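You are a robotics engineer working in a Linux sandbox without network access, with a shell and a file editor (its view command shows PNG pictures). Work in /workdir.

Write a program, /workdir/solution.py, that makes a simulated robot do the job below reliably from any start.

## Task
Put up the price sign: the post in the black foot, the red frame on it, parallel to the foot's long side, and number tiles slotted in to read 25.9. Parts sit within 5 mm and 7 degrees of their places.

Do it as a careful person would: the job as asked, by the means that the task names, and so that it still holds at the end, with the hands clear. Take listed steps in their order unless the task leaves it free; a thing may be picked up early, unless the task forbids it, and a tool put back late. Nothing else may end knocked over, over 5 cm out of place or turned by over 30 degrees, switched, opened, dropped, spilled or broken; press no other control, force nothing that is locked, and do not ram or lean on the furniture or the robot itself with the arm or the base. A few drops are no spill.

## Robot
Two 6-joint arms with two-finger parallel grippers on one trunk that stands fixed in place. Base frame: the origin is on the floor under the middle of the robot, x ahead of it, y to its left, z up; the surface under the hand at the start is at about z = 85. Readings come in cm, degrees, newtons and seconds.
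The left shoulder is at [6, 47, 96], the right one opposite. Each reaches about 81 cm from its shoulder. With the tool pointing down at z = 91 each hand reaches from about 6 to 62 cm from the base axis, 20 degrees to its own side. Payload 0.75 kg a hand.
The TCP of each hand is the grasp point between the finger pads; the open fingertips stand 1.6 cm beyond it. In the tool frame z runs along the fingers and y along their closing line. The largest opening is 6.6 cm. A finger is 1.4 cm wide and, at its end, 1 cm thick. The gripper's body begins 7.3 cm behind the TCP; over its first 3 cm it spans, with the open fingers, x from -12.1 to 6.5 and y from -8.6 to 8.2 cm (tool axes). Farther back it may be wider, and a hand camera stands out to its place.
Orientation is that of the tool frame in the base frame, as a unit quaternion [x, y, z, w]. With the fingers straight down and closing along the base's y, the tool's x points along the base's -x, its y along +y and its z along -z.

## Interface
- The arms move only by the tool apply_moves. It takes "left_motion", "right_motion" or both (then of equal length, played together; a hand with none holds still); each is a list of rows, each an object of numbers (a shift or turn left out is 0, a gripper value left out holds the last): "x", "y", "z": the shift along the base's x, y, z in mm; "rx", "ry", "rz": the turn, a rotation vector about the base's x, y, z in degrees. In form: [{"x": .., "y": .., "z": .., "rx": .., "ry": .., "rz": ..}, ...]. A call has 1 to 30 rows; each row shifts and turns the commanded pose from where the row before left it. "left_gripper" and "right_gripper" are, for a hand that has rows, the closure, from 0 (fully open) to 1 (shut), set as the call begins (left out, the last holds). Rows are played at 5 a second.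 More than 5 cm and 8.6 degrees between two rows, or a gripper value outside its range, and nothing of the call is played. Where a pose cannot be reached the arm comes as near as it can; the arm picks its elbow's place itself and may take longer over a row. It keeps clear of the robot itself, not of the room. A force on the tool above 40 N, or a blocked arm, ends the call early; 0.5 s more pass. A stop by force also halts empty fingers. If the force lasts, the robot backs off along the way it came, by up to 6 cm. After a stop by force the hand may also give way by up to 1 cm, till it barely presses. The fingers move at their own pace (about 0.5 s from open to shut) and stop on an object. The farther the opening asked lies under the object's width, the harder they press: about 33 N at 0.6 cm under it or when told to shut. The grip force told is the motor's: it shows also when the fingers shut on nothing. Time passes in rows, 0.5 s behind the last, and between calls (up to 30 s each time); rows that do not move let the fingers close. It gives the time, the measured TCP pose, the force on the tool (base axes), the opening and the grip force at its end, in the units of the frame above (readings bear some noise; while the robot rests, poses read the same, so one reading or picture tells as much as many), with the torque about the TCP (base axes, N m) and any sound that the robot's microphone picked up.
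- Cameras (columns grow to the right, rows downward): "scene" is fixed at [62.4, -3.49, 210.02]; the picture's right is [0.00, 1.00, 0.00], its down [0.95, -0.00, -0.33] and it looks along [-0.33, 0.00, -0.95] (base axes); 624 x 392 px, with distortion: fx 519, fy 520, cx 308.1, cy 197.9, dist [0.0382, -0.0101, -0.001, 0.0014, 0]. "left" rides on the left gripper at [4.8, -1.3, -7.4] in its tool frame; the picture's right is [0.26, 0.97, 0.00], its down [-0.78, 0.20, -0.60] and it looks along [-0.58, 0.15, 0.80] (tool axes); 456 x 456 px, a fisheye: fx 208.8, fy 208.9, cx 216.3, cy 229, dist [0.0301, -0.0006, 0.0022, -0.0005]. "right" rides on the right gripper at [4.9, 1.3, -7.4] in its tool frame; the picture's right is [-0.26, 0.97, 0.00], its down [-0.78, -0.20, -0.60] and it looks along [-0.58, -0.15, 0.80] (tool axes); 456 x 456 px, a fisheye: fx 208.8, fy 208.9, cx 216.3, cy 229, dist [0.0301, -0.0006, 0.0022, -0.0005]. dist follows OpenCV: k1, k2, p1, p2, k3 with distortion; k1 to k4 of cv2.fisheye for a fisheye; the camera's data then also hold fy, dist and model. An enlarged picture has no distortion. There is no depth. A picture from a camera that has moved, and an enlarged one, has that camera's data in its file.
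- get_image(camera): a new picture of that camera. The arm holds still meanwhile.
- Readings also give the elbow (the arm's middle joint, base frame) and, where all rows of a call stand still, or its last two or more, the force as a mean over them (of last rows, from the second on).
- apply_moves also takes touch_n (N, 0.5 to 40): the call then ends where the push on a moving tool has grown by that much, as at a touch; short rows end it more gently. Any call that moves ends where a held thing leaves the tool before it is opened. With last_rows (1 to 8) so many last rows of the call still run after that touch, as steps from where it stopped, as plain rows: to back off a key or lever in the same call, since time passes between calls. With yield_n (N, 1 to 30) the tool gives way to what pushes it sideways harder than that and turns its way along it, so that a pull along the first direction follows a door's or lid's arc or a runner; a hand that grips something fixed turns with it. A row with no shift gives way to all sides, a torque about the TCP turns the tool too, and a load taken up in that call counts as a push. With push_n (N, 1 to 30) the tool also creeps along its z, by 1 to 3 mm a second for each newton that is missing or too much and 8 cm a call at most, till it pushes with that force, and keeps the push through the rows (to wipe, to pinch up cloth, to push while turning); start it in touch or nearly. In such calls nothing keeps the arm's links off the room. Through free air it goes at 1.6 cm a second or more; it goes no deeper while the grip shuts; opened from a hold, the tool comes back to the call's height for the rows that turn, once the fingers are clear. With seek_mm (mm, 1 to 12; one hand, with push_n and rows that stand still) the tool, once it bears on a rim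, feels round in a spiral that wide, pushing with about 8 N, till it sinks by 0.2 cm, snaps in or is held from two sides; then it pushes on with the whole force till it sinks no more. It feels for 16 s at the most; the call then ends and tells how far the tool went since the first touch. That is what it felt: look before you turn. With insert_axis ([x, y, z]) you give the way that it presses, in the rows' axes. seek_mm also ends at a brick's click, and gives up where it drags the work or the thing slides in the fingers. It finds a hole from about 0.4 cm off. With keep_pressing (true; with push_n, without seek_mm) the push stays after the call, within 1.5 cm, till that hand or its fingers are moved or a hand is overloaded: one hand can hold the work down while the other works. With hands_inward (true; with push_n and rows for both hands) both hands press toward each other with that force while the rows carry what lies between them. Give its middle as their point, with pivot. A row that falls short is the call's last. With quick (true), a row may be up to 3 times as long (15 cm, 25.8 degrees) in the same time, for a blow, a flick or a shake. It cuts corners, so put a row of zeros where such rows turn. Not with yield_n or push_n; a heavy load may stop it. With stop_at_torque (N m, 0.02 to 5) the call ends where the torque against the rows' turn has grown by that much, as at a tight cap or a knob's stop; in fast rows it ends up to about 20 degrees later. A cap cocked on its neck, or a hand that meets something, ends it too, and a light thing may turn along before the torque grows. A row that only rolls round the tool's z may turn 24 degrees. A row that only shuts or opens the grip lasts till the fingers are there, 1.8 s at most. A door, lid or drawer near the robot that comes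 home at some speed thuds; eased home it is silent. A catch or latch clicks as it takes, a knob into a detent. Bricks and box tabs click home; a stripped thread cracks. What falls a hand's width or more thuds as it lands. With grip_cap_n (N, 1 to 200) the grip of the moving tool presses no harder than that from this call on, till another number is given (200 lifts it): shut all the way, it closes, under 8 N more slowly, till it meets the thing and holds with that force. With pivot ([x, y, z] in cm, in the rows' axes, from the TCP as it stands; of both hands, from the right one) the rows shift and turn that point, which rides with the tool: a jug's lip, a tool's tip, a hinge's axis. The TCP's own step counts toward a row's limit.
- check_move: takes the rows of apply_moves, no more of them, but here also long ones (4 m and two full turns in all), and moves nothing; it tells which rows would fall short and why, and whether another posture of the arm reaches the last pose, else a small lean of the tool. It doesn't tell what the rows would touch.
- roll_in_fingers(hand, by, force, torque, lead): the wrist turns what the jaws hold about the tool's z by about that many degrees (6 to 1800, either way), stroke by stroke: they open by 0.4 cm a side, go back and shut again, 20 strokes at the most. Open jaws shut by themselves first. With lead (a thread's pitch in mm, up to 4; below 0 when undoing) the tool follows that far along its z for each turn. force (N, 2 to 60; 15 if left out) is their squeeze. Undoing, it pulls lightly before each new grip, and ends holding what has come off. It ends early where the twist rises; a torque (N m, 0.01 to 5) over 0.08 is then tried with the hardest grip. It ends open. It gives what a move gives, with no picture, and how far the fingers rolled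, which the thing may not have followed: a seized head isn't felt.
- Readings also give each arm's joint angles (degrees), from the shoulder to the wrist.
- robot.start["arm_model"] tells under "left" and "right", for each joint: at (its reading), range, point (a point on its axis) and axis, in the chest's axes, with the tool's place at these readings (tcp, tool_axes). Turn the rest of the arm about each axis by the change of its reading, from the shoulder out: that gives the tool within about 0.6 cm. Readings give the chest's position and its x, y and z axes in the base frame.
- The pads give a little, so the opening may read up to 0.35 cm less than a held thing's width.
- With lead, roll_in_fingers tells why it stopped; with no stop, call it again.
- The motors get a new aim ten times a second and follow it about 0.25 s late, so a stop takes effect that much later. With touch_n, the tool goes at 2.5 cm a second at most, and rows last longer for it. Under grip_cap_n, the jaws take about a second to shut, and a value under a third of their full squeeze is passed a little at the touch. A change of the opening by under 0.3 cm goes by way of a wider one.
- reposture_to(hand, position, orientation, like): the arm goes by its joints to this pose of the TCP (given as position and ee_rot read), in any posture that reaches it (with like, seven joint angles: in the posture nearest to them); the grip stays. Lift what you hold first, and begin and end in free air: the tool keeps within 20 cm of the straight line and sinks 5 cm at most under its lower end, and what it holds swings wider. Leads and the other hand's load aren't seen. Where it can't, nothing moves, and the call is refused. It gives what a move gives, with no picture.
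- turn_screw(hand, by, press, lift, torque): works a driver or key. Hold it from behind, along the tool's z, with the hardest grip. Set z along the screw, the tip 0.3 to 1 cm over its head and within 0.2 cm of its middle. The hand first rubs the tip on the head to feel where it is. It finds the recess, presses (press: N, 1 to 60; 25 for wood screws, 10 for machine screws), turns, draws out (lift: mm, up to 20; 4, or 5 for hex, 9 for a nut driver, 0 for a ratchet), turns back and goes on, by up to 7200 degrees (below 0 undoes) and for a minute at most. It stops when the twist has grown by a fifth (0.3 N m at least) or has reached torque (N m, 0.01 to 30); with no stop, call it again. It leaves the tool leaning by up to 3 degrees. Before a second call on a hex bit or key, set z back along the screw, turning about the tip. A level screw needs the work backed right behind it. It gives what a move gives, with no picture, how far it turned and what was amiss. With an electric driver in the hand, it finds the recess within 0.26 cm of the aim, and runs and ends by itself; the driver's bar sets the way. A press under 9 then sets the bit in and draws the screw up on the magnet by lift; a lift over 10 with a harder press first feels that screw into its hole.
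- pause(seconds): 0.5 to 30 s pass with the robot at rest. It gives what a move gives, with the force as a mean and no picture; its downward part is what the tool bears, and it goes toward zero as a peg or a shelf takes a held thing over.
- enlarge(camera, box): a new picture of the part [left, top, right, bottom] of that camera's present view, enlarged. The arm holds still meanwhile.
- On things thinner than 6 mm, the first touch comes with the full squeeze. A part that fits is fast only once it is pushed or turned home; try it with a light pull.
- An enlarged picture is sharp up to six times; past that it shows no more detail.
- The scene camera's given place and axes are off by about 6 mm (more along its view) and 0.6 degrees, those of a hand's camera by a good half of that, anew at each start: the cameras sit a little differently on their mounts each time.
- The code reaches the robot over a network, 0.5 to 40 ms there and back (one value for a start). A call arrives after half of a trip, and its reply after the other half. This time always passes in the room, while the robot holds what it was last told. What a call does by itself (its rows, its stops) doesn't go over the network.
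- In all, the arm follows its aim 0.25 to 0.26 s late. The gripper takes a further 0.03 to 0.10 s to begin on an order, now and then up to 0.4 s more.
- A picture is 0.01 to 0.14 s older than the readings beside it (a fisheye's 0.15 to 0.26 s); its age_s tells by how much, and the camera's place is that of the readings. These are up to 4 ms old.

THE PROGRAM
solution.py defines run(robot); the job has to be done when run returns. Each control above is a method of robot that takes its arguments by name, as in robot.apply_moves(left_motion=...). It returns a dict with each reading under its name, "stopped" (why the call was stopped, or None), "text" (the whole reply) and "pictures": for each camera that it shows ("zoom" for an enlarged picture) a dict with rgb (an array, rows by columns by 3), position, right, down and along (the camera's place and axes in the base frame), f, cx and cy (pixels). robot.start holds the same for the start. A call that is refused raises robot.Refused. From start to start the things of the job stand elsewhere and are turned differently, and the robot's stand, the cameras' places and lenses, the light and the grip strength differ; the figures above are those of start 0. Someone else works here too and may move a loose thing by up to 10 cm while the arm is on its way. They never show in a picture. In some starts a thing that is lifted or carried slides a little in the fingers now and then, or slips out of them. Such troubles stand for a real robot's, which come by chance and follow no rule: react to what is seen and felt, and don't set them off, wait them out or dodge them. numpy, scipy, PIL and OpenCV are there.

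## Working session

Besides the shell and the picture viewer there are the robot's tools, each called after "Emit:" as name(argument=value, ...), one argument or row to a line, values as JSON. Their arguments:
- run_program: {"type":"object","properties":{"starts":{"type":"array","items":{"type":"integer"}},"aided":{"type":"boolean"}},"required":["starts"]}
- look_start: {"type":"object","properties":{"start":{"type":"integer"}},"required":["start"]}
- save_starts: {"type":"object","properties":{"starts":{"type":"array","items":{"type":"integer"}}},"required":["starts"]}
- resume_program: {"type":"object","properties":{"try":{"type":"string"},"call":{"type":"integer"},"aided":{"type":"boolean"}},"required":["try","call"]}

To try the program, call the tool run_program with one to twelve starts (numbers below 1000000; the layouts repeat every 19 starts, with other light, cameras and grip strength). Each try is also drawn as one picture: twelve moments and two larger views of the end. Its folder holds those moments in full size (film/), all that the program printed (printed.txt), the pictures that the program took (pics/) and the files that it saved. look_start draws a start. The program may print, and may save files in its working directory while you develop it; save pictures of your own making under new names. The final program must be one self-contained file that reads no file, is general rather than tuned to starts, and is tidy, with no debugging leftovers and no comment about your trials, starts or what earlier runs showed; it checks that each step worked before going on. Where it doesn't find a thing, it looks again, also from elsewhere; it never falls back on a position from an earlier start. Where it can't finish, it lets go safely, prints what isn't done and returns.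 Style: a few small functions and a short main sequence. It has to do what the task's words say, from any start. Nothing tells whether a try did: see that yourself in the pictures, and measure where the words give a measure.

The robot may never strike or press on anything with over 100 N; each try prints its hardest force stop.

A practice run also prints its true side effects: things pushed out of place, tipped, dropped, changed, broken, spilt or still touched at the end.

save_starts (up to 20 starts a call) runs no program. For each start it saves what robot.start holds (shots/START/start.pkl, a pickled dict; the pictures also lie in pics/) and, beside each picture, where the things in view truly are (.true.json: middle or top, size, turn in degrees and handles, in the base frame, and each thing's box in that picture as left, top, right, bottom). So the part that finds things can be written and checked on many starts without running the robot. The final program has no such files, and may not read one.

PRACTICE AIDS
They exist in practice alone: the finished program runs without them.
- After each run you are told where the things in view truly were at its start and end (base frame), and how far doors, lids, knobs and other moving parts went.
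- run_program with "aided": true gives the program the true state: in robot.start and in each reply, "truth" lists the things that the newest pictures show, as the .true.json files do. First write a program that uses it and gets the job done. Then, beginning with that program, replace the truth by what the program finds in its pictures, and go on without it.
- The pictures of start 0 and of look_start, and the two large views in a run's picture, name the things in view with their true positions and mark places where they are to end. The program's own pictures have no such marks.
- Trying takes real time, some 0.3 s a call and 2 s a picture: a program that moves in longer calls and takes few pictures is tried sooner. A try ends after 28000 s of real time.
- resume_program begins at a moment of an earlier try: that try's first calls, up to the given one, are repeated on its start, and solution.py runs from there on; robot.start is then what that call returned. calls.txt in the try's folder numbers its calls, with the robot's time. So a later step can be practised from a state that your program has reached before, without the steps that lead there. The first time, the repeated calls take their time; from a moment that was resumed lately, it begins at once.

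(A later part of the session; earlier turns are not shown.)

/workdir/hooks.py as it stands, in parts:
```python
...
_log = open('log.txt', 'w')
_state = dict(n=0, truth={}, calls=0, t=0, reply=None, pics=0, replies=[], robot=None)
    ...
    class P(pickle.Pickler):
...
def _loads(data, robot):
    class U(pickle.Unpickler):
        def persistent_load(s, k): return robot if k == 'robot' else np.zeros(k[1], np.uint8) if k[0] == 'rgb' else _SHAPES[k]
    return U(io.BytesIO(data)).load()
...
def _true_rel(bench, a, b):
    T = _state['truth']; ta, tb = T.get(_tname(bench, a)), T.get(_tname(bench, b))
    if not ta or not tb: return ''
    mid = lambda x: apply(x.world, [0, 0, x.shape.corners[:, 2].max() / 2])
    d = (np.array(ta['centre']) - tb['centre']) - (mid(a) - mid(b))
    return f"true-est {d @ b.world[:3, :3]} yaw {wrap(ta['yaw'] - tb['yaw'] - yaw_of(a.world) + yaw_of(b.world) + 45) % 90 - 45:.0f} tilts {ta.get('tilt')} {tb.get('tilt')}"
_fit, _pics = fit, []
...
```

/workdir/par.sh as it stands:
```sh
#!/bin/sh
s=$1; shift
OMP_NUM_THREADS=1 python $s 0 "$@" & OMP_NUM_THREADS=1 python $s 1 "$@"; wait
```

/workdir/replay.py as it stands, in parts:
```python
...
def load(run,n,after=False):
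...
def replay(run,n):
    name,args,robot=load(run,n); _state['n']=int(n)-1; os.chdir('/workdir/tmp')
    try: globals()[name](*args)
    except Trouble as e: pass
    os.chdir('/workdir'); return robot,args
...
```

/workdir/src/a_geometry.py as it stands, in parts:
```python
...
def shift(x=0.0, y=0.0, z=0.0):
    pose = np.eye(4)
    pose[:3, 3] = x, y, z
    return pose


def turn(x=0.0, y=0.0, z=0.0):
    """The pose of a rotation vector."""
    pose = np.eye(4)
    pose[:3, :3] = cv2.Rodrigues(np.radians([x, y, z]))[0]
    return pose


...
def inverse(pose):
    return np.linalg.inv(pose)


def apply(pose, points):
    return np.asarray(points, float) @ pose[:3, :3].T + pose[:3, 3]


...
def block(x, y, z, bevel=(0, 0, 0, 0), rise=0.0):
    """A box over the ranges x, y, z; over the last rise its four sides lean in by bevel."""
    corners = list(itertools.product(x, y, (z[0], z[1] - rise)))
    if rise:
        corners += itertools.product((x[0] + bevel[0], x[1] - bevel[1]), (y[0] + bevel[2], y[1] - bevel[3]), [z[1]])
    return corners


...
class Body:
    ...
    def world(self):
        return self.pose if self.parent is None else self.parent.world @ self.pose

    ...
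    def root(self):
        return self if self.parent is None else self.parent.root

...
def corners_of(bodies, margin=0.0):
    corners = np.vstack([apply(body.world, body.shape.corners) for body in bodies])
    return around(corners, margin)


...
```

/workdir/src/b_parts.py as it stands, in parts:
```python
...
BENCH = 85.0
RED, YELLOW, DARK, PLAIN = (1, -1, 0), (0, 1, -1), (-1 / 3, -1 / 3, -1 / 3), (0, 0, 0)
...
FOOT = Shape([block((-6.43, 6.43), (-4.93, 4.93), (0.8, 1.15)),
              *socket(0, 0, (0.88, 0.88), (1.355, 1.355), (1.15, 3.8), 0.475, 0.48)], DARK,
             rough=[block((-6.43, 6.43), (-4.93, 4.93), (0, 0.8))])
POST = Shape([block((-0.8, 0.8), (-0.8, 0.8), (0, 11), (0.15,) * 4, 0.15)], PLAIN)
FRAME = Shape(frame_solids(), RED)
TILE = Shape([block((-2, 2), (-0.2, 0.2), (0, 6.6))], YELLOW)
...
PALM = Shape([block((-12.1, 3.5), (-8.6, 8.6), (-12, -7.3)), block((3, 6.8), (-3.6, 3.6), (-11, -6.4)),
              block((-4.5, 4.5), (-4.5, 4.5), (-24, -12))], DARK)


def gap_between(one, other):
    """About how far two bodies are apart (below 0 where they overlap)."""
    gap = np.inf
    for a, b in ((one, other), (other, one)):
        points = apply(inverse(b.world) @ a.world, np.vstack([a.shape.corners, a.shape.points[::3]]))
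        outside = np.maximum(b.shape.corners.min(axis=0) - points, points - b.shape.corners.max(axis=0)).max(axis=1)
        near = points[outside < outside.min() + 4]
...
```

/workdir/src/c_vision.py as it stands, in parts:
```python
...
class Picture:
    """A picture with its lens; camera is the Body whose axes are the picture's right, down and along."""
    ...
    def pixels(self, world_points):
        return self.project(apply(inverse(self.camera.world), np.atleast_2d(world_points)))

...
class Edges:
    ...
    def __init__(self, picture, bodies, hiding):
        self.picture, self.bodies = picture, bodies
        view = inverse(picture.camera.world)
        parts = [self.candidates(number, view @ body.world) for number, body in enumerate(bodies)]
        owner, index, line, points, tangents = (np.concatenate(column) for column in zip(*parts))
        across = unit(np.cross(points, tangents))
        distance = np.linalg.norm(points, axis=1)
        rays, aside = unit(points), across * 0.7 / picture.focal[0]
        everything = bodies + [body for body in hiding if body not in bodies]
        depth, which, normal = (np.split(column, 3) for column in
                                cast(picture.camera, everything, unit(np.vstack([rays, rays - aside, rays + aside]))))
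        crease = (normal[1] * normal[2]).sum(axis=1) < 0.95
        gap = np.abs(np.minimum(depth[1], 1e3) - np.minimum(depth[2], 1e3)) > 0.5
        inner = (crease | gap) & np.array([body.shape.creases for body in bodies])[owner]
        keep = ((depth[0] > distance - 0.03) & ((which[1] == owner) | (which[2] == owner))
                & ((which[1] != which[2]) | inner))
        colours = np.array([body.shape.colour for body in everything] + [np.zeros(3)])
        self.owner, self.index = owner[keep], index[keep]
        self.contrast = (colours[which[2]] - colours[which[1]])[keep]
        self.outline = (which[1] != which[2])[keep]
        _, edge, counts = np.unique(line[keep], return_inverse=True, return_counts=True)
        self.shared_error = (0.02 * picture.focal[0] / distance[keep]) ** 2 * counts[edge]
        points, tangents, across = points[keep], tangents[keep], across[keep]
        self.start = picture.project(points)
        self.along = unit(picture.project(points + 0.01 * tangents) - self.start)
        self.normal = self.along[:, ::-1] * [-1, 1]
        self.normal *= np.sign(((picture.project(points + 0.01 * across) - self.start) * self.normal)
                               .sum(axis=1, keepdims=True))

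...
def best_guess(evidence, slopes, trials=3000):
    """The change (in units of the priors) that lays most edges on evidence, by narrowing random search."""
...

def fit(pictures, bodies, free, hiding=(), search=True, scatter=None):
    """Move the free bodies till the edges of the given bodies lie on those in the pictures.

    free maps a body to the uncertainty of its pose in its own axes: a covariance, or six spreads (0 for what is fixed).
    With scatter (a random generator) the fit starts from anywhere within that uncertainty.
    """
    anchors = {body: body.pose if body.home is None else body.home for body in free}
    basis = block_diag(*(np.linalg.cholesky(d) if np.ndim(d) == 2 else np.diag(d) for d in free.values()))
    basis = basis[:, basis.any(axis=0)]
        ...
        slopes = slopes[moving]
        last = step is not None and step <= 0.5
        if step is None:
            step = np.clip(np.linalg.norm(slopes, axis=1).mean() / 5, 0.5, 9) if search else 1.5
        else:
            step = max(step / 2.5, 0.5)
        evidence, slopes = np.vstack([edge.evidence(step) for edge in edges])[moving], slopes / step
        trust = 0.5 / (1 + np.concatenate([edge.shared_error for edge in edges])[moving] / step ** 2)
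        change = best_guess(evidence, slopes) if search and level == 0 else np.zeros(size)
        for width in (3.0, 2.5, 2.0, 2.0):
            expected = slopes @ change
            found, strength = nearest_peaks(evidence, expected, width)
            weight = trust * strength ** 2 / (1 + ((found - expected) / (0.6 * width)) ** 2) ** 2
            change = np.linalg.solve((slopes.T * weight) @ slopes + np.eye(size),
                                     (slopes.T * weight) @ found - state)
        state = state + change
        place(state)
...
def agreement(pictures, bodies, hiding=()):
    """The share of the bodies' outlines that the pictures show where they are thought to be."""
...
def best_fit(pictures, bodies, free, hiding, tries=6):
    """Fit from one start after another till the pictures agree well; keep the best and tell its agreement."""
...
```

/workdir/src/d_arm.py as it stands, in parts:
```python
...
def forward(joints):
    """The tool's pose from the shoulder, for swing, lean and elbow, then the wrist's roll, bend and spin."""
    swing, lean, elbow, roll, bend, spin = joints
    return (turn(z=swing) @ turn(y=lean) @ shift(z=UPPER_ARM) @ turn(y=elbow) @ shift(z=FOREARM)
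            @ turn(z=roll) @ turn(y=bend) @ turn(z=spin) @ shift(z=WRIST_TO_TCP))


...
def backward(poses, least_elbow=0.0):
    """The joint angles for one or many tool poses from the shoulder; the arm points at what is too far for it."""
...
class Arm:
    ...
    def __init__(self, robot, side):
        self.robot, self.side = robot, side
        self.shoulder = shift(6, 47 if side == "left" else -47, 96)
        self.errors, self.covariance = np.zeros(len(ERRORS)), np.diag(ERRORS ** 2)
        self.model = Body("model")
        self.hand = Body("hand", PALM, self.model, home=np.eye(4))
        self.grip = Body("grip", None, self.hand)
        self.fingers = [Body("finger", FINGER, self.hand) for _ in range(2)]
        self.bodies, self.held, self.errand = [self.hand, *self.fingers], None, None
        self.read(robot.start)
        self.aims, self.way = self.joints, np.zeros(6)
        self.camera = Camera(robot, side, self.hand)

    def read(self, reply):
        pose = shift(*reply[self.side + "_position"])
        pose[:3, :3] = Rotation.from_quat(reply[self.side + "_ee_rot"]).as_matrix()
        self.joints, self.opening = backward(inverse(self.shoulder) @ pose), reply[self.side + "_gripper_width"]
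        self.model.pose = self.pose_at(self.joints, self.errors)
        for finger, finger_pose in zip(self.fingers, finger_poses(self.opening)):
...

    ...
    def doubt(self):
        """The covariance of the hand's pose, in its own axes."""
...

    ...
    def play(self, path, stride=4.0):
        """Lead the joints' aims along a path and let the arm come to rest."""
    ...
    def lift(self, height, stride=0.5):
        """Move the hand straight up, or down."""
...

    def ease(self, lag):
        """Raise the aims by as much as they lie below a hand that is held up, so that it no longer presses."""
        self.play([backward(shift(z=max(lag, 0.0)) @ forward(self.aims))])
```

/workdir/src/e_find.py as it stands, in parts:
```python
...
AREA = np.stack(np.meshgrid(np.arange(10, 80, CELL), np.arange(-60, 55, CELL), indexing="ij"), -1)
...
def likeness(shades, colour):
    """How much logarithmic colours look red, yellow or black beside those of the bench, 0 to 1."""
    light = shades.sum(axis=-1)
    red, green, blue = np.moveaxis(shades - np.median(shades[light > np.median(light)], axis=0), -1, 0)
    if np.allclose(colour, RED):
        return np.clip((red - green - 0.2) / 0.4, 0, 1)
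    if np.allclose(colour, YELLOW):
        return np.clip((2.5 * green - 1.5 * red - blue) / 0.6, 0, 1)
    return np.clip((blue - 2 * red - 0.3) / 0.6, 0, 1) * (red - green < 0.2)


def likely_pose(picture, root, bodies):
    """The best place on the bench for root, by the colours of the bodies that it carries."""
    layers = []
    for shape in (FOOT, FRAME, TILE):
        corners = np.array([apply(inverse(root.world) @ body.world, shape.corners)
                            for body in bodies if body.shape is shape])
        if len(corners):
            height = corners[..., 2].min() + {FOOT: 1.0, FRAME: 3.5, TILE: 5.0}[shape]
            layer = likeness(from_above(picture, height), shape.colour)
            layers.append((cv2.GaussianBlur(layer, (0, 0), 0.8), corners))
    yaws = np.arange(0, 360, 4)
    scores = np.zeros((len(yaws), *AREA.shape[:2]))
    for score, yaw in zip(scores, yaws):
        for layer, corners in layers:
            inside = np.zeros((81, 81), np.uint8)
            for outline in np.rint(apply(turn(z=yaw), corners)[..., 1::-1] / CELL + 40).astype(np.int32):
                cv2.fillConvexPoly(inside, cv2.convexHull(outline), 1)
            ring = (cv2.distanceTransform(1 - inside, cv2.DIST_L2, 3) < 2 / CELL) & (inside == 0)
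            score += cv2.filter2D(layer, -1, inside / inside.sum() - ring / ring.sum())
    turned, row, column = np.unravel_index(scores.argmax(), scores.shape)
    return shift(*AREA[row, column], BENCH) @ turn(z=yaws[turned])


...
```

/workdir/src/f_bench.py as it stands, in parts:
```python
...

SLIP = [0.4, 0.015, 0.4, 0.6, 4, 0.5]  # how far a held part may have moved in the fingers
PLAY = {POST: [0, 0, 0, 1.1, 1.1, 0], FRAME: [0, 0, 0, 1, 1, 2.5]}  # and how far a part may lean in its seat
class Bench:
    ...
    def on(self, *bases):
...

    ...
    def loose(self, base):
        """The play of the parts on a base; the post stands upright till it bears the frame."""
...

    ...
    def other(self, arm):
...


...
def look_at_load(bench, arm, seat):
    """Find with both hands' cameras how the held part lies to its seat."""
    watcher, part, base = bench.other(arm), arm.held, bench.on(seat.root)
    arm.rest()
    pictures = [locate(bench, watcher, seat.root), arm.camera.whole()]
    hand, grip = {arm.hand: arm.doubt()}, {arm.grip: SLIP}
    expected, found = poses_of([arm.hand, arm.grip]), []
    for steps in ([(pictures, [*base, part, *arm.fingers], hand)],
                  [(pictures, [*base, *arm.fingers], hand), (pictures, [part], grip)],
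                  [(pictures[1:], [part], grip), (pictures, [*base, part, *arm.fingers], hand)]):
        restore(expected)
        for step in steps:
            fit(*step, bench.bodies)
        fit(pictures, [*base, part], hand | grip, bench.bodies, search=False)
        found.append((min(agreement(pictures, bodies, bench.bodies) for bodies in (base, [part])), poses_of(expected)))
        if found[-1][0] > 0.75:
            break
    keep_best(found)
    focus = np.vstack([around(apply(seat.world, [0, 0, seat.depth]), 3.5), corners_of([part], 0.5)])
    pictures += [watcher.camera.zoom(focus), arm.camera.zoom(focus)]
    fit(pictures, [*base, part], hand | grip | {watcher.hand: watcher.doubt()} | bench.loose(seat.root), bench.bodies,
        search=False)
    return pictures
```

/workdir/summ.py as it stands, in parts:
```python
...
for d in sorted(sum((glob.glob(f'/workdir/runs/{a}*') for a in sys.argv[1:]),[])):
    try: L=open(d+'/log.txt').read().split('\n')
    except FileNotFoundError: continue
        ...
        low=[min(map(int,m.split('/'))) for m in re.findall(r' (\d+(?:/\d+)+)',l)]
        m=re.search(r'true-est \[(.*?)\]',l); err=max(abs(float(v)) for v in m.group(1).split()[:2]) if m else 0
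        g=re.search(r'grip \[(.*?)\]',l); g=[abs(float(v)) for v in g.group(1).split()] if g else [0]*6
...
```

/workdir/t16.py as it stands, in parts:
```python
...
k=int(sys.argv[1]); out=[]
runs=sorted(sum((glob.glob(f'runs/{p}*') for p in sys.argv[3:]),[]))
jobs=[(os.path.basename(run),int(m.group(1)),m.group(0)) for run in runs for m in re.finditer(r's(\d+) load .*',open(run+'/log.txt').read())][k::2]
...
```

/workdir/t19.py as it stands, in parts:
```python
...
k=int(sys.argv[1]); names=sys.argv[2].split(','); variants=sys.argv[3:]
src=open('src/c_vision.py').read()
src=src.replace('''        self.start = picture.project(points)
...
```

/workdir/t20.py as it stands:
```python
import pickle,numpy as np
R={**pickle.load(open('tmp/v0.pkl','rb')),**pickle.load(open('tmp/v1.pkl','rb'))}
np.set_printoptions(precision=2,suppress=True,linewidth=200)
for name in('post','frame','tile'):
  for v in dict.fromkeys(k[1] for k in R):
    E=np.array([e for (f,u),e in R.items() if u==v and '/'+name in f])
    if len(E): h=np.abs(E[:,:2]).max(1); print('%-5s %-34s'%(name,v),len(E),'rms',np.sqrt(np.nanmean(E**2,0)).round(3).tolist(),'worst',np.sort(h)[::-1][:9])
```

View /workdir/tmp/a.jpg

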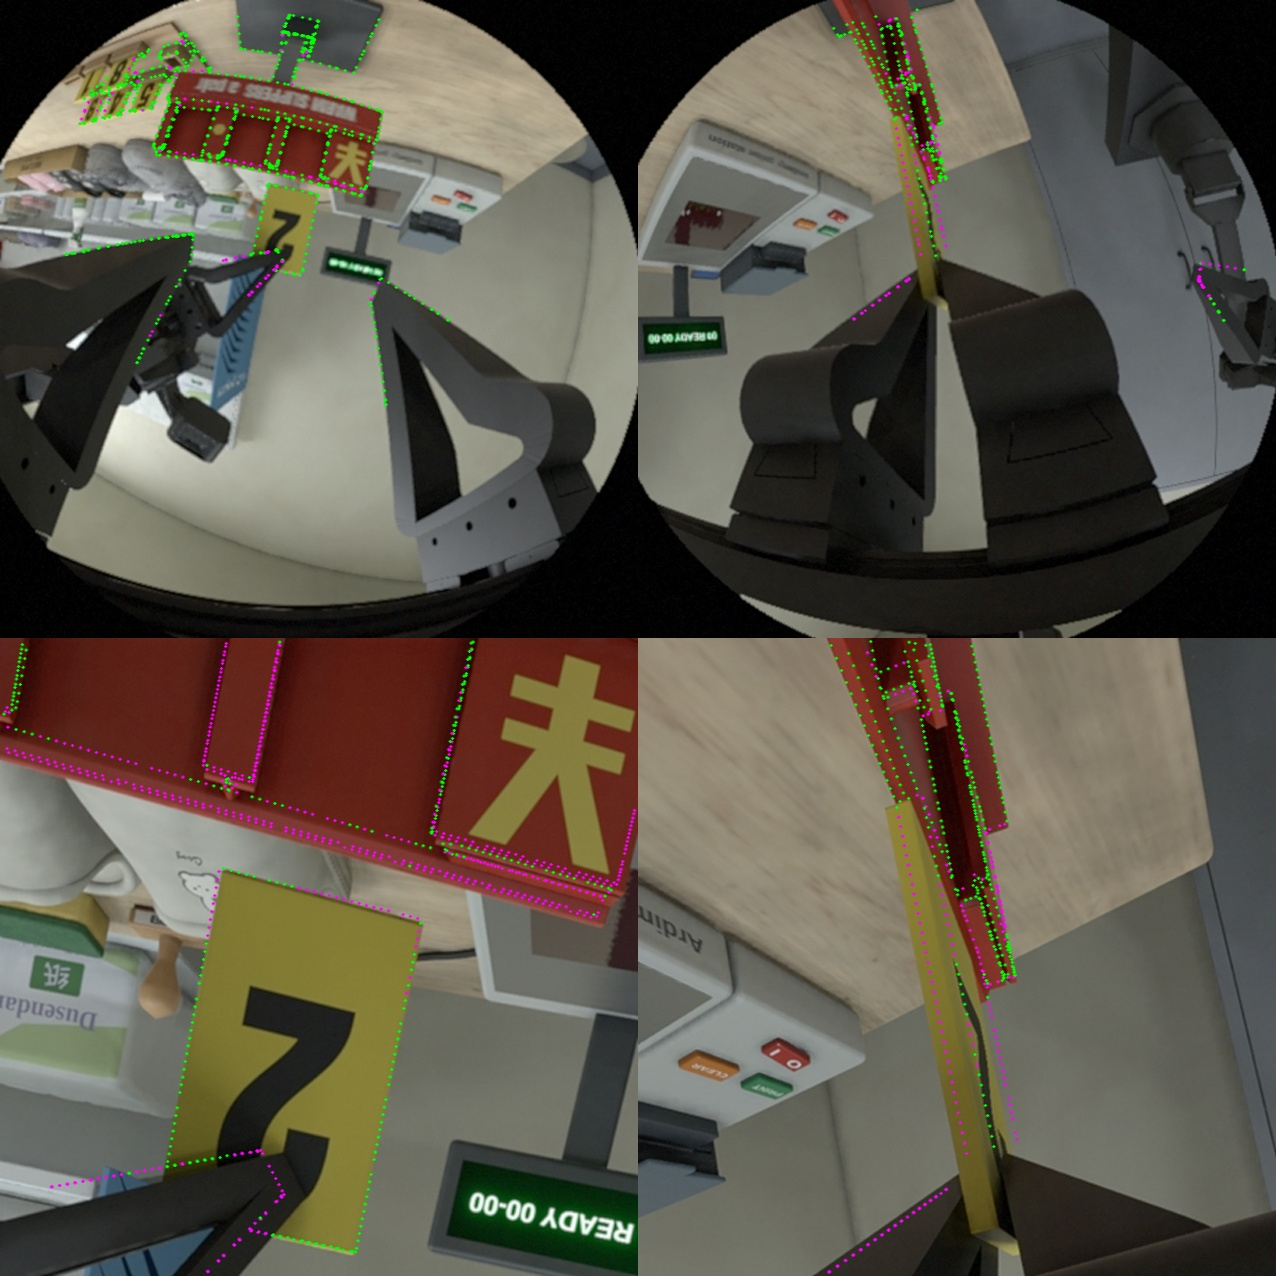

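```bash
cd /workdir && grep -h mount runs/030*/log.txt | cut -c1-120 | awk '{printf "%s %s %s %s| ", $(NF-2),$(NF-1),$NF,""} END{print ""}'; cat > t21.py <<'E'
from replay import *
import replay,re,io
runs=sorted(sum((glob.glob(f'runs/{p}*') for p in sys.argv[1:]),[]))
jobs=[(os.path.basename(run),int(m.group(1))) for run in runs for m in re.finditer(r's(\d+) mount',open(run+'/log.txt').read())]
src=open('src/c_vision.py').read()
for run,n in jobs:
    out=[]
    for m in ('0.0','0.005','0.02'):
        G=vars(replay); exec(src.replace('(0.02 * picture','(%s * picture'%m).replace('def fit(','def _fit('),G)
        replay._log=io.StringIO(); replay.replay(run,n); out.append(replay._log.getvalue().strip().split('mount')[1].replace("'",""))
    print(run[-3:],'|'.join(out))
E
python t21.py 031
```

```text
['1.00', '1.00', '1.00'] | ['0.96', '0.97', '0.96'] | ['0.84', '0.96', '0.93'] | ['0.86', '0.92', '0.86'] | ['0.82', '0.94', '0.91'] | ['0.84', '0.83', '0.82'] | ['0.93', '0.97', '1.00'] | ['1.00', '0.99', '0.98'] | ['0.98', '0.98', '0.97'] | ['1.00', '0.97', '0.96'] | ['0.97', '0.85', '0.84'] | ['1.00', '0.94', '0.92'] | ['1.00', '1.00', '0.99'] | ['0.97', '0.99', '0.97'] | ['0.81', '0.92', '0.91'] | ['0.96', '0.91', '0.86'] | ['0.98', '1.00', '1.00'] | ['0.99', '0.95', '0.93'] | ['1.00', '0.95', '0.94'] | ['1.00', '0.93', '0.90'] | ['1.00', '1.00', '0.98'] | ['0.99', '0.89', '0.89'] | ['1.00', '1.00', '1.00'] | ['1.00', '0.98', '0.97'] | 
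100  left [ 5.08 -1.41 -7.59] [0.98, 0.83, 0.83]| left [ 5.07 -1.41 -7.58] [0.97, 0.87, 0.86]| left [ 5.05 -1.41 -7.55] [0.97, 0.91, 0.93]
100  right [ 4.51  1.16 -7.19] [0.86, 0.95, 0.95]| right [ 4.50  1.16 -7.18] [0.88, 0.95, 0.95]| right [ 4.50  1.13 -7.30] [0.88, 0.94, 0.91]
101  left [ 5.24 -1.21 -7.32] [1.00, 0.98, 1.00]| left [ 5.23 -1.21 -7.30] [1.00, 0.98, 1.00]| left [ 5.21 -1.23 -7.23] [1.00, 1.00, 0.99]
101  right [ 5.29  1.50 -8.01] [0.97, 0.97, 0.97]| right [ 5.29  1.50 -8.00] [0.97, 0.97, 0.97]| right [ 5.15  1.55 -7.50] [0.82, 0.83, 0.81]
102  left [ 4.42 -1.25 -6.69] [1.00, 0.98, 0.94]| left [ 4.41 -1.25 -6.70] [1.00, 0.98, 0.95]| left [ 4.61 -1.12 -7.39] [0.79, 0.79, 0.77]
102  right [ 4.49  0.98 -7.55] [0.79, 0.96, 0.91]| right [ 4.47  0.97 -7.56] [0.78, 0.95, 0.91]| right [ 4.46  0.97 -7.56] [0.78, 0.94, 0.85]
103  left [ 4.70 -0.63 -7.21] [1.00, 1.00, 0.99]| left [ 4.67 -0.61 -7.16] [1.00, 1.00, 1.00]| left [ 4.67 -0.59 -7.29] [1.00, 1.00, 1.00]
103  right [ 5.00  1.34 -7.88] [1.00, 0.98, 0.96]| right [ 4.98  1.35 -7.86] [1.00, 0.98, 0.96]| right [ 4.83  1.21 -7.47] [0.77, 0.76, 0.76]
104  left [ 4.29 -1.45 -6.88] [1.00, 1.00, 0.96]| left [ 4.27 -1.42 -6.88] [1.00, 1.00, 0.97]| left [ 4.52 -1.31 -7.59] [0.79, 0.87, 0.78]
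104  right [ 4.74  1.47 -8.01] [1.00, 0.88, 0.88]| right [ 4.72  1.48 -8.00] [1.00, 0.88, 0.88]| right [ 4.58  1.29 -7.53] [0.78, 0.69, 0.67]
105  left [ 4.95 -1.52 -7.91] [1.00, 1.00, 0.97]| left [ 4.91 -1.50 -7.85] [1.00, 1.00, 0.99]| left [ 4.87 -1.51 -7.85] [0.99, 1.00, 0.96]
105  right [ 4.21  1.14 -6.99] [0.98, 0.91, 0.85]| right [ 4.18  1.15 -6.96] [0.98, 0.92, 0.85]| right [ 4.29  1.30 -7.49] [0.65, 0.59, 0.56]
106  left [ 4.97 -1.46 -7.46] [1.00, 1.00, 1.00]| left [ 4.95 -1.46 -7.42] [0.99, 1.00, 1.00]| left [ 4.95 -1.47 -7.48] [0.99, 1.00, 1.00]
106  right [ 4.76  0.84 -7.82] [1.00, 1.00, 1.00]| right [ 4.73  0.86 -7.75] [1.00, 1.00, 1.00]| right [ 4.74  0.86 -7.75] [1.00, 1.00, 1.00]
107  left [ 5.01 -1.11 -7.58] [1.00, 1.00, 1.00]| left [ 5.00 -1.10 -7.55] [0.99, 1.00, 1.00]| left [ 4.98 -1.10 -7.48] [0.99, 1.00, 1.00]
107  right [ 4.85  1.29 -7.04] [1.00, 0.98, 0.96]| right [ 4.85  1.28 -7.04] [1.00, 0.98, 0.96]| right [ 4.85  1.28 -7.14] [1.00, 0.98, 0.96]
108  left [ 4.55 -1.19 -7.41] [0.84, 1.00, 0.99]| left [ 4.53 -1.19 -7.40] [0.82, 1.00, 1.00]| left [ 4.52 -1.19 -7.45] [0.83, 1.00, 0.99]
108  right [ 4.82  1.20 -7.68] [0.85, 0.83, 0.80]| right [ 4.78  1.22 -7.64] [0.84, 0.82, 0.80]| right [ 4.77  1.22 -7.60] [0.83, 0.86, 0.83]
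109  left [ 4.27 -1.24 -7.20] [0.84, 1.00, 0.98]| left [ 4.26 -1.24 -7.21] [0.84, 0.97, 0.99]| left [ 4.24 -1.22 -7.32] [0.81, 0.88, 0.89]
109  right [ 4.52  1.53 -6.89] [0.98, 0.97, 0.96]| right [ 4.50  1.53 -6.87] [0.98, 0.94, 0.96]| right [ 4.70  1.43 -7.49] [0.78, 0.84, 0.81]
110  left [ 4.88 -1.59 -7.64] [0.97, 1.00, 0.99]| left [ 4.85 -1.57 -7.60] [0.97, 1.00, 0.99]| left [ 4.83 -1.57 -7.61] [0.97, 1.00, 0.99]
110  right [ 4.71  1.12 -7.27] [1.00, 1.00, 1.00]| right [ 4.68  1.14 -7.18] [1.00, 1.00, 1.00]| right [ 4.66  1.13 -7.22] [1.00, 1.00, 1.00]
111  left [ 4.16 -1.48 -7.03] [1.00, 0.97, 0.99]| left [ 4.13 -1.46 -6.99] [0.97, 0.95, 0.97]| left [ 4.42 -1.37 -7.68] [0.80, 0.81, 0.76]
111  right [ 4.55  1.31 -7.44] [1.00, 0.96, 0.99]| right [ 4.50  1.32 -7.43] [1.00, 0.95, 0.99]| right [ 4.46  1.29 -7.50] [0.94, 0.89, 0.92]
```

```bash
cd /workdir && cat > t19.py <<'E'
from replay import *
import replay,re,io
k=int(sys.argv[1]); names=sys.argv[2].split(','); variants=sys.argv[3:]
src=open('src/c_vision.py').read().replace('(0.02 * picture',"(P['m'] * picture").replace('''        change = best_guess(''','''        trust = trust * P['w'] * (0.5/trust.mean())**P['norm']
        change = best_guess(''')
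G=dict(vars(replay)); G['P']=P={}; exec(src,G)
files=sorted(f for n in names for f in sorted(glob.glob(f'tmp/cache/{n}_*'))[::1+(n=='tile')])[k::2]
out={}
for f in files:
    data,rgbs,truth=pickle.load(open(f,'rb')); replay._state['truth']=truth
    for v in variants:
        P.clear(); P.update(m=0,norm=0,w=1,gy=0.015,gr=0.6,gz=0.5,search=False,lean=0,twice=0); P.update(eval('dict(%s)'%v))
        bench,arm,seat,pics=replay._loads(data,None)
        for p,r in zip(pics,rgbs): p.rgb=r
        w=bench.other(arm); base=bench.on(seat.root)
        free={arm.hand:arm.doubt(),arm.grip:[0.4,P['gy'],0.4,P['gr'],4,P['gz']],w.hand:w.doubt()}|bench.loose(seat.root)
        for _ in range(1+P['twice']): G['fit'](pics,[*base,arm.held],free,bench.bodies,search=P['search'])
        m=re.search(r'true-est \[(.*?)\]',replay._true_rel(bench,arm.held,seat.parent))
        out[f,v]=np.array(m.group(1).split(),float) if m else np.full(3,np.nan)
pickle.dump(out,open(f'tmp/v{k}.pkl','wb'))
E
time ./par.sh t19.py post,frame,tile "m=0" "m=0.02" "m=0.02,norm=1" "m=0.005,norm=1" && python t20.py
```

```text
post  m=0                                61 rms [0.058, 0.062, 0.184] worst [0.15 0.13 0.13 0.13 0.13 0.12 0.11 0.11 0.11]
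post  m=0.02                             61 rms [0.059, 0.08, 0.209] worst [0.18 0.18 0.18 0.16 0.15 0.15 0.14 0.14 0.14]
post  m=0.02,norm=1                      61 rms [0.06, 0.082, 0.207] worst [0.22 0.2  0.2  0.19 0.16 0.14 0.14 0.14 0.14]
post  m=0.005,norm=1                     61 rms [0.056, 0.064, 0.175] worst [0.2  0.19 0.13 0.12 0.12 0.12 0.12 0.11 0.11]
frame m=0                                61 rms [0.087, 0.187, 0.196] worst [0.79 0.6  0.48 0.4  0.34 0.34 0.33 0.28 0.27]
frame m=0.02                             61 rms [0.074, 0.128, 0.151] worst [0.69 0.32 0.26 0.23 0.22 0.19 0.19 0.18 0.17]
frame m=0.02,norm=1                      61 rms [0.081, 0.148, 0.153] worst [0.75 0.39 0.36 0.26 0.26 0.24 0.23 0.21 0.2 ]
frame m=0.005,norm=1                     61 rms [0.085, 0.164, 0.164] worst [0.74 0.56 0.34 0.33 0.29 0.29 0.27 0.26 0.24]
tile  m=0                                83 rms [0.061, 0.071, 0.128] worst [0.24 0.21 0.19 0.17 0.16 0.15 0.14 0.12 0.12]
tile  m=0.02                             83 rms [0.077, 0.057, 0.144] worst [0.27 0.21 0.19 0.19 0.18 0.15 0.14 0.13 0.13]
tile  m=0.02,norm=1                      83 rms [0.075, 0.063, 0.147] worst [0.2  0.18 0.18 0.17 0.16 0.16 0.15 0.14 0.14]
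tile  m=0.005,norm=1                     83 rms [0.058, 0.068, 0.129] worst [0.18 0.17 0.17 0.16 0.16 0.16 0.15 0.13 0.13]
real	3m47.929s
user	7m3.736s
sys	0m16.546s
```

```bash
cd /workdir && cp old/src4/c_vision.py src/c_vision.py && python replay.py 031_start100 20 21 22 23 24; python replay.py 031_start103 26 27;  python replay.py 031_start101 38 39
```

```text
[0 0s] s020 load tile off [ 0.14  0.26  2.35  1.22  1.17 -0.55] grip [ 0.40 -0.01  0.43 -0.02 -1.62 -0.07] 89/79/54/78 62/90/99/99 true-est [-0.05 -0.09 -0.10] yaw -0 tilts 2 0
[0 0s] s021 load tile off [ 0.21  0.04  0.72 -0.26 -1.20  0.15] grip [ 0.76 -0.01  0.77 -0.07  0.94 -0.01] 90/82/45/82 70/89/99/100 true-est [ 0.06 -0.14 -0.06] yaw -0 tilts 1 0
[0 0s] s022 load tile off [ 0.03 -0.17  1.21 -0.27 -1.52  0.14] grip [-0.09 -0.01  0.29  0.22  2.09 -0.12] 81/81/50/82 35/78/59/76 true-est [ 0.10 -0.16 -1.04] yaw -0 tilts 2 0
[0 0s] s023 load tile off [ 0.07 -0.14  0.22 -0.24 -1.68  0.31] grip [ 0.74 -0.03  0.86 -0.32  1.11 -0.01] 87/81/67/90 64/85/99/100 true-est [ 0.07 -0.13  0.06] yaw -0 tilts 2 0
[0 0s] s024 load tile off [ 0.12 -0.18  1.44 -0.14 -1.64 -0.10] grip [-0.18 -0.01  0.21  0.28  2.45 -0.27] 82/83/48/91 57/79/68/79 true-est [ 0.12 -0.15 -1.17] yaw 0 tilts 2 0
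[0 0s] s026 load frame off [-0.77 -0.16  2.79 -0.19  7.09 -0.75] grip [ 0.26  0.07  0.07  0.50 -4.41  0.13] 90/78/93/78 74/87/100/92 true-est [ 0.04  0.09 -0.21] yaw 1 tilts 7 0
[0 0s] s027 load frame off [-0.54 -0.07  0.50  0.54  3.67  0.68] grip [ 0.33  0.07  0.14  0.50 -8.34  0.14] 94/91/100/88 86/85/99/92 true-est [ 0.12  0.02 -0.14] yaw 0 tilts 3 0
[0 0s] s038 load tile off [-0.55  0.73  2.12 -3.30 -1.77  0.29] grip [ 0.23  0.02  0.72 -0.92  0.06  0.44] 82/76/100/83 91/74/89/95 true-est [-0.07 -0.11 -0.09] yaw 1 tilts 3 0
[0 0s] s039 load tile off [ 0.01 -0.08  1.14 -0.25  0.27 -1.21] grip [0.20 0.02 0.77 0.25 0.92 1.06] 76/92/94/78 88/65/94/73 true-est [ 0.04 -0.07 -0.02] yaw 1 tilts 1 0
```

```bash
cd /workdir && python - <<'E'
def sub(f,a,b):
    s=open(f).read(); assert s.count(a)==1,(f,a,s.count(a)); open(f,'w').write(s.replace(a,b))
f='src/f_bench.py'
sub(f,'''    fit(pictures, [*base, part], hand | grip | {watcher.hand: watcher.doubt()} | bench.loose(seat.root), bench.bodies,
        search=False)
    return pictures
''','''    free = hand | grip | {watcher.hand: watcher.doubt()} | bench.loose(seat.root)
    fit(pictures, [*base, part], free, bench.bodies, search=False)
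    if agreement(pictures[2:3], [part], bench.bodies) < 0.85:
        best_fit(pictures, [part], grip, bench.bodies)
        fit(pictures, [*base, part], free, bench.bodies, search=False)
''')
sub(f,"SLIP = [0.4, 0.015, 0.4,","SLIP = [0.6, 0.015, 0.6,")
E
python replay.py 031_start100 20 21 22 23 24 25 26; cat t17.py; time ./par.sh t16.py A 031_start100 031_start106 031_start107 031_start108 031_start110 && python t17.py A
```

```text
[0 0s] s020 load tile off [ 0.14  0.26  2.35  1.24  1.17 -0.54] grip [ 0.41 -0.01  0.44 -0.02 -1.62 -0.08] 89/79/54/77 62/90/99/99 true-est [-0.05 -0.09 -0.10] yaw -0 tilts 2 0
[0 0s] s021 load tile off [ 0.21  0.04  0.72 -0.18 -1.21  0.19] grip [ 0.77 -0.01  0.81 -0.09  0.90 -0.12] 88/82/45/82 70/87/98/100 true-est [ 0.06 -0.14 -0.06] yaw -0 tilts 1 0
[0 0s] s022 load tile off [ 0.06 -0.23  0.11 -0.65 -1.42  0.80] grip [ 0.77 -0.02  0.95 -0.52  2.03 -0.21] 84/88/75/91 50/85/98/100 true-est [ 0.07 -0.16  0.05] yaw -1 tilts 2 0
[0 0s] s023 load tile off [ 0.07 -0.14  0.21 -0.11 -1.79  0.11] grip [ 0.82 -0.02  0.86 -0.19  0.80 -0.04] 86/82/69/90 64/85/99/96 true-est [ 0.05 -0.12  0.04] yaw -0 tilts 2 0
[0 0s] s024 load tile off [ 0.15 -0.24  0.27 -0.72 -1.61  0.33] grip [ 0.72 -0.02  0.84 -0.29  2.51 -0.12] 87/85/64/92 61/85/99/100 true-est [ 0.09 -0.15 -0.01] yaw -0 tilts 2 0
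[0 0s] s025 load tile off [ 0.12  0.01  0.17 -0.58 -1.89  0.12] grip [ 0.69 -0.02  0.79 -0.16  2.14  0.08] 87/78/66/85 62/85/98/100 true-est [ 0.09 -0.08 -0.00] yaw -0 tilts 2 0
[0 0s] s026 load tile off [ 0.21 -0.25  0.36 -0.64 -1.45  0.46] grip [ 0.71 -0.02  0.80 -0.24  2.06 -0.02] 85/88/65/90 62/88/98/100 true-est [ 0.01 -0.05  0.01] yaw -0 tilts 2 0
import pickle,numpy as np,re,sys
R=pickle.load(open(f'tmp/{sys.argv[1]}0.pkl','rb'))+pickle.load(open(f'tmp/{sys.argv[1]}1.pkl','rb'))
np.set_printoptions(precision=2,suppress=True,linewidth=200)
def e(l):
    m=re.search(r'true-est \[(.*?)\]',l); return np.array(m.group(1).split(),float) if m else np.full(3,np.nan)
for name in('post','frame','tile'):
    rs=[r for r in R if 'load '+name in r[2]]
    for lab,i in(('old',2),('new',3)):
        E=np.array([e(r[i]) for r in rs]); h=np.abs(E[:,:2]).max(1)
        print(name,lab,len(rs),'rms',np.sqrt(np.nanmean(E**2,0)),'worst',np.sort(h)[::-1][:10],'z',np.sort(np.abs(E[:,2]))[::-1][:4])
print('time',np.mean([r[4] for r in R]))
for r in R:
    v=e(r[3])
    if not np.abs(v[:2]).max()<0.2 or abs(v[2])>0.45: print(r[0],r[1],r[3][r[3].find('load'):][:10],r[3][r[3].find('grip'):][:130])
post old 10 rms [0.08 0.08 0.18] worst [0.17 0.15 0.13 0.12 0.09 0.08 0.06 0.06 0.05 0.05] z [0.3  0.25 0.25 0.23]
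post new 10 rms [0.05 0.08 0.22] worst [0.15 0.09 0.08 0.08 0.07 0.06 0.06 0.05 0.02 0.01] z [0.49 0.21 0.2  0.2 ]
frame old 10 rms [0.08 0.09 0.14] worst [0.18 0.15 0.1  0.1  0.09 0.08 0.07 0.06 0.06 0.04] z [0.2  0.18 0.17 0.16]
frame new 10 rms [0.06 0.1  0.15] worst [0.21 0.17 0.12 0.1  0.08 0.07 0.07 0.04 0.03 0.01] z [0.21 0.2  0.18 0.18]
tile old 31 rms [0.08 0.08 0.42] worst [0.2  0.15 0.15 0.14 0.12 0.12 0.12 0.11 0.11 0.11] z [0.97 0.93 0.93 0.92]
tile new 31 rms [0.07 0.09 0.08] worst [0.2  0.2  0.16 0.15 0.14 0.12 0.12 0.11 0.11 0.11] z [0.18 0.14 0.13 0.13]
time 2.5036464765960096
031_start100 15 load frame grip [ 0.15 -0.00  0.05  0.61  0.22  0.14] 86/95/77/98 53/84/97/86 true-est [ 0.03  0.21 -0.18] yaw -1 tilts 2 0
031_start110 34 load tile  grip [-0.12 -0.00 -0.03 -0.18  0.68  0.03] 84/89/97/66 84/85/98/95 true-est [-0.07  0.20  0.11] yaw -1 tilts 1 0
031_start110 13 load post  grip [ 0.21 -0.01  0.46 -0.04  0.47 -0.24] 71/92/75/100 79/69/91/72 true-est [ 0.08 -0.09  0.49] yaw -0 tilts 2 0
031_start110 33 load tile  grip [-0.19 -0.01  0.11 -0.19  0.67 -0.23] 90/76/1/50 54/90/95/93 true-est [0.20 0.12 0.14] yaw -0 tilts 3 0
real	1m6.143s
user	1m59.178s
sys	0m6.001s
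```

```bash
cd /workdir && grep -h "press\|GRASP\|down" runs/031_start103/log.txt | cut -c1-200 | head -24; for d in runs/030* runs/031*; do grep -h "press" $d/log.txt | awk '{n=NF; printf "%s ", $n}' | sed 's/|[-0-9]*)//g'; echo; done
```

```text
[34 66s] GRASP foot left x 0.0 heading -90 tilt 30 strain 0.08
[56 119s] GRASP foot left x 0.0 heading -90 tilt 30 strain 0.00
[77 172s] GRASP post right x 0.0 heading 90 tilt 45 strain 0.00
[110 239s]   press (-0.01 0.01 3.08|3) (0.12 0.39 2.55|8) (0.15 0.85 2.53|13)
[123 261s]   press (0.01 0.03 3.18|3) (0.05 0.34 2.51|6) (0.10 0.79 2.53|12)
[136 283s]   press (0.04 0.15 3.18|3) (-0.11 0.29 2.37|6) (-0.08 0.84 2.35|11)
[149 304s]   press (0.24 -0.12 3.08|4) (0.21 0.10 2.44|6) (0.25 0.63 2.41|12)
[162 326s]   press (0.02 0.08 3.07|4) (0.07 0.33 2.51|7) (0.13 0.79 2.49|12)
[179 357s]   press (-0.17 0.12 3.31|4) (-0.24 0.19 2.27|3) (-0.30 0.18 0.92|3) (-0.27 0.18 0.03|4) (-0.28 0.22 -0.09|6)
[184 362s] GRASP frame left x -7.1 heading -180 tilt 10 strain 0.69
[229 449s]   press (-0.08 -0.01 2.81|3) (-0.10 -0.02 1.65|2) (-0.13 -0.08 0.43|3) (-0.09 -0.08 0.12|3) (-0.03 -0.00 0.09|6)
[234 454s] GRASP tile right x 0.6 heading -180 tilt 50 strain 0.00
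[273 537s]   press (-0.02 -0.02 5.17|4) (0.08 -0.13 3.93|4) (0.07 -0.10 2.77|2) (0.07 -0.12 1.72|2) (0.09 -0.19 0.56|2) (0.08 -0.10 0.32|2) (0.01 -0.07 0.35|4)
[278 542s] GRASP tile right x 0.6 heading -180 tilt 40 strain 0.00
[314 618s]   press (0.06 -0.07 5.12|6) (-0.04 -0.08 3.92|6) (-0.01 -0.15 2.75|4) (0.02 -0.13 1.59|4) (0.01 -0.16 0.52|4) (-0.03 -0.15 0.51|6)
[319 623s] GRASP tile right x 0.6 heading -180 tilt 40 strain 0.00
[357 704s]   press (-0.01 -0.06 5.27|3) (0.02 -0.07 4.00|3) (-0.01 -0.11 2.86|4) (-0.00 -0.16 1.87|3) (0.04 -0.23 0.81|2) (0.04 -0.09 0.12|5) (-0.08 -0.02 0.06|8)
0.12 0.14 0.40 0.05 0.01 
0.21 -0.02 0.08 0.38 -0.09 
0.07 -0.02 0.08 0.07 0.01 
0.03 0.18 2.20 -0.01 0.03 -0.14 
0.07 2.58 2.52 0.21 0.06 -0.16 0.03 
0.11 -0.06 -0.01 -0.02 -0.00 
0.12 -0.04 0.19 0.01 -0.36 
0.14 0.33 0.05 -0.13 -0.14 
0.02 0.09 0.87 0.09 0.08 -0.09 
0.08 0.22 0.05 0.04 -0.04 
0.06 0.17 0.24 0.09 -0.02 
-0.18 0.10 0.12 0.07 0.09 0.03 
0.17 0.10 0.96 0.88 0.94 0.80 5.27 0.82 
2.30 -0.09 -0.00 0.11 0.14 0.07 
0.20 0.12 0.10 0.00 -0.16 
2.53 2.53 2.35 2.41 2.49 -0.09 0.09 0.35 0.51 0.06 
0.33 0.25 0.31 0.46 0.20 
0.05 0.07 0.05 0.03 -0.07 
-0.08 0.15 0.07 0.04 0.13 0.04 
0.01 0.05 0.04 0.06 0.05 
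0.14 -0.07 0.20 0.16 0.29 
0.16 0.04 0.12 0.22 0.06 0.01 
0.13 0.03 0.39 0.18 0.13 
0.05 0.11 0.13 0.15 0.00 
```

```bash
cd /workdir && grep -h -B3 -A2 "press.* \(2.20\|0.87\)|[-0-9]*)$" runs/030*/log.txt | cut -c1-220
```

```text
[131 254s]   see left aside 1 tilt 49 dist 21 strain 0.00
[136 255s] s020 load tile off [ 0.06  0.25  2.28 -2.08  1.54  1.25] grip [ 0.09 -0.00 -0.02 -0.33  0.06 -0.14] 63/70/85/78 67/85/99/88 true-est [-0.03 -0.04 -0.24] yaw -0 tilts 2 0
[143 264s] s021 load tile off [-0.04 -0.08  1.61  0.73  0.73  0.14] grip [-0.01 -0.01 -0.06 -0.53  1.62  0.08] 71/89/91/93 79/85/64/89 true-est [-0.03 -0.09 -0.16] yaw -1 tilts 1 0
[150 281s]   press (0.09 -0.04 5.14|4) (0.05 0.01 3.97|3) (0.09 -0.02 3.24|3) (0.19 0.11 2.46|6) (0.42 0.13 2.20|9)
[160 296s] s022 load tile off [-0.20  0.14  1.18 -0.32  1.27  1.41] grip [ 0.07 -0.00 -0.14 -0.42  2.38 -0.05] 67/79/93/89 90/90/98/88 true-est [ 0.04 -0.05 -0.13] yaw -0 tilts 1 0
[169 319s]   press (0.11 0.01 5.05|4) (0.12 -0.06 3.92|3) (0.03 -0.02 2.76|3) (0.05 -0.02 2.20|3) (0.01 0.08 0.94|2) (0.11 -0.07 0.09|3) (0.28 0.11 -0.01|8)
--
[186 428s]   see left aside 0 tilt 57 dist 16 strain 0.39
[191 429s] s025 load tile off [ 0.25  0.02  3.19 -0.76 -3.59  1.19] grip [-0.23 -0.02  0.32 -0.33  2.46 -0.27] 89/76/98/76 54/76/56/82 true-est [ 0.11  0.03 -0.81] yaw -0 tilts 4 0
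[199 445s] s026 load tile off [ 0.17 -0.07  0.68  0.18 -1.32  0.07] grip [ 0.02 -0.01  0.47 -0.33  3.36 -0.22] 90/75/69/81 67/79/78/78 true-est [ 0.03  0.06 -0.72] yaw -0 tilts 1 0
[207 465s]   press (0.03 0.05 5.22|4) (0.04 -0.10 3.88|4) (0.11 0.00 2.71|1) (0.21 -0.13 1.37|-0) (0.09 -0.16 0.86|4) (-0.02 -0.01 0.87|5)
[214 485s]   down right calls 6 [ 0.06 -0.10 -0.19] 0.13
[219 486s] s027 load tile off [ 0.15 -0.02  0.26 -0.78  0.03 -0.16] grip [ 0.63 -0.01  0.84 -0.46  3.00  0.15] 92/78/100/73 79/86/94/99 true-est [0.08 0.03 0.01] yaw 0 tilts 0 0
```

```bash
cd /workdir && cp -r src old/src5 && python - <<'E'
def sub(f,a,b):
    s=open(f).read(); assert s.count(a)==1,(f,a,s.count(a)); open(f,'w').write(s.replace(a,b))
# ---- parts
f='src/b_parts.py'
sub(f,'''              block((-4.5, 4.5), (-4.5, 4.5), (-24, -12))], DARK)
''','''              block((-4.5, 4.5), (-4.5, 4.5), (-24, -12))], DARK)
LYING = {FRAME: shift(0, 1.5, 1.19) @ turn(x=90),  # how the parts rest on the bench once they have fallen over
         TILE: shift(-3.3, 0, 0.2) @ turn(z=90) @ turn(x=90),
         POST: shift(-5.5, 0, 0.8) @ turn(z=90) @ turn(x=90)}


def lies(part):
    return part.world[2, 2] < 0.7
''')
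# ---- arm
f='src/d_arm.py'
sub(f,"self.bodies, self.held, self.errand = [self.hand, *self.fingers], None, None","self.bodies, self.held, self.width = [self.hand, *self.fingers], None, 0.0")
sub(f,'''    def ease(self, lag):
        """Raise the aims by as much as they lie below a hand that is held up, so that it no longer presses."""
        self.play([backward(shift(z=max(lag, 0.0)) @ forward(self.aims))])
''','''    def sink(self, height):
        """Lower the hand till something stops it, about height below, and take the pressure off; tell what is left."""
        floor, lag = self.hand.world[2, 3] - height, 0.0
        while height > -0.6 and lag < 1.8:
            step, start = np.clip(height + 0.1, 0.4, 1.2), height
            self.lift(-step, stride=0.25)
            height = self.hand.world[2, 3] - floor
            lag += step - (start - height)
            if start - height < 0.15 and (lag > 0.8 or height < 0.3):
                break
        self.play([backward(shift(z=max(lag, 0.0)) @ forward(self.aims))])
        return height
''')
# ---- find
f='src/e_find.py'
sub(f,'''    """How much logarithmic colours look red, yellow or black beside those of the bench, 0 to 1."""''','''    """How much logarithmic colours look red, yellow, grey or black beside those of the bench, 0 to 1."""''')
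sub(f,'''    return np.clip((blue - 2 * red''','''    if np.allclose(colour, PLAIN):
        return np.clip((blue - red) / 0.3, 0, 1)
    return np.clip((blue - 2 * red''')
sub(f,'''def likely_pose(picture, root, bodies):
    """The best place on the bench for root, by the colours of the bodies that it carries."""
    layers = []
    for shape in (FOOT, FRAME, TILE):
        corners = np.array([apply(inverse(root.world) @ body.world, shape.corners)
                            for body in bodies if body.shape is shape])
        if len(corners):
            height = corners[..., 2].min() + {FOOT: 1.0, FRAME: 3.5, TILE: 5.0}[shape]
''','''def without(picture, bodies):
    """The picture with the bodies painted out in the colour round them."""
    mask = np.zeros(picture.rgb.shape[:2], np.uint8)
    for body in bodies:
        cv2.fillConvexPoly(mask, cv2.convexHull(picture.pixels(corners_of([body], 0.8)).astype(np.int32)), 1)
    return Picture({**picture.data, "rgb": cv2.inpaint(picture.rgb, mask, 3, cv2.INPAINT_TELEA)}, picture.camera)


def likely_pose(picture, root, bodies, rest):
    """The best place on the bench for root in that resting pose, by its colour and those of the bodies on it."""
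    layers = []
    for shape, middle in {FOOT: 1.0, FRAME: 3.5, TILE: 5.0, POST: 1.6}.items():
        corners = np.array([apply(rest @ inverse(root.world) @ body.world, shape.corners)
                            for body in bodies if body.shape is shape])
        if len(corners) and (shape is not POST or root.shape is POST):
            height = min(corners[..., 2].min() + middle, corners[..., 2].max())
''')
sub(f,"    return shift(*AREA[row, column], BENCH) @ turn(z=yaws[turned])","    return shift(*AREA[row, column], BENCH) @ turn(z=yaws[turned]) @ rest")
E
cat devlib.py | head -40; grep -h "survey" runs/031_start100/log.txt | head -2; ls runs/031_start100/pics | head -12
```

```text
import json,glob,pickle,sys,time,os
exec(''.join(open(f).read() for f in sorted(glob.glob('/workdir/src/[a-y]_*.py'))))
np.set_printoptions(precision=2,suppress=True,linewidth=170)
from mont import mont
def loadpic(path):
    d=json.load(open(path+'.json')); d['rgb']=cv2.imread(path+'.png')[...,::-1].copy(); return d
def truth(i):
    t={x['name']:x for x in json.load(open(f'/workdir/shots/{i}/pics/000_scene.true.json'))['things']}
    return {n:shift(*x['centre'][:2],x['foot_top_z'][0])@turn(z=x['yaw']) for n,x in t.items() if 'yaw' in x and 'foot_top_z' in x}
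def overlay(pic,bodies,hiding=(),scale=2,gamma=0.6):
    im=(255*(pic.rgb[...,::-1]/255.)**gamma).astype(np.uint8)
    im=cv2.resize(im,None,fx=scale,fy=scale,interpolation=cv2.INTER_CUBIC)
    e=Edges(pic,list(bodies),hiding)
    found,st=nearest_peaks(e.evidence(0.6),np.zeros(len(e.owner)),3.0)
    for p,f,s in zip(e.start,found,st):
        c=(0,255,0) if abs(f)<2.5 and s>0.2 else (255,0,255)
        cv2.circle(im,tuple(np.rint(((p+0.5)*scale-0.5)*16).astype(int)),14,c,-1,cv2.LINE_AA,4)
    return im
SHOTS=[*range(19),19,20,33,35,38,57,1000,1001]
[6 8s] s001 survey ('foot', [31.1, -1.4], 172) ('frame', [42.6, 4.1], -92) ('holder', [38.5, -28.1], -86) [ 22.40 -40.28  49.60  26.80]
[244 472s] s027 survey ('foot', [31.1, -1.4], 172) ('frame', [31.1, -1.6], 171) ('holder', [38.5, -28.1], -86) [ 22.40 -40.28  49.60  26.80]
000_left.json
000_left.png
000_right.json
000_right.png
000_scene.json
000_scene.png
004_scene.json
004_scene.png
005_zoom.json
005_zoom.png
006_zoom.json
006_zoom.png
```

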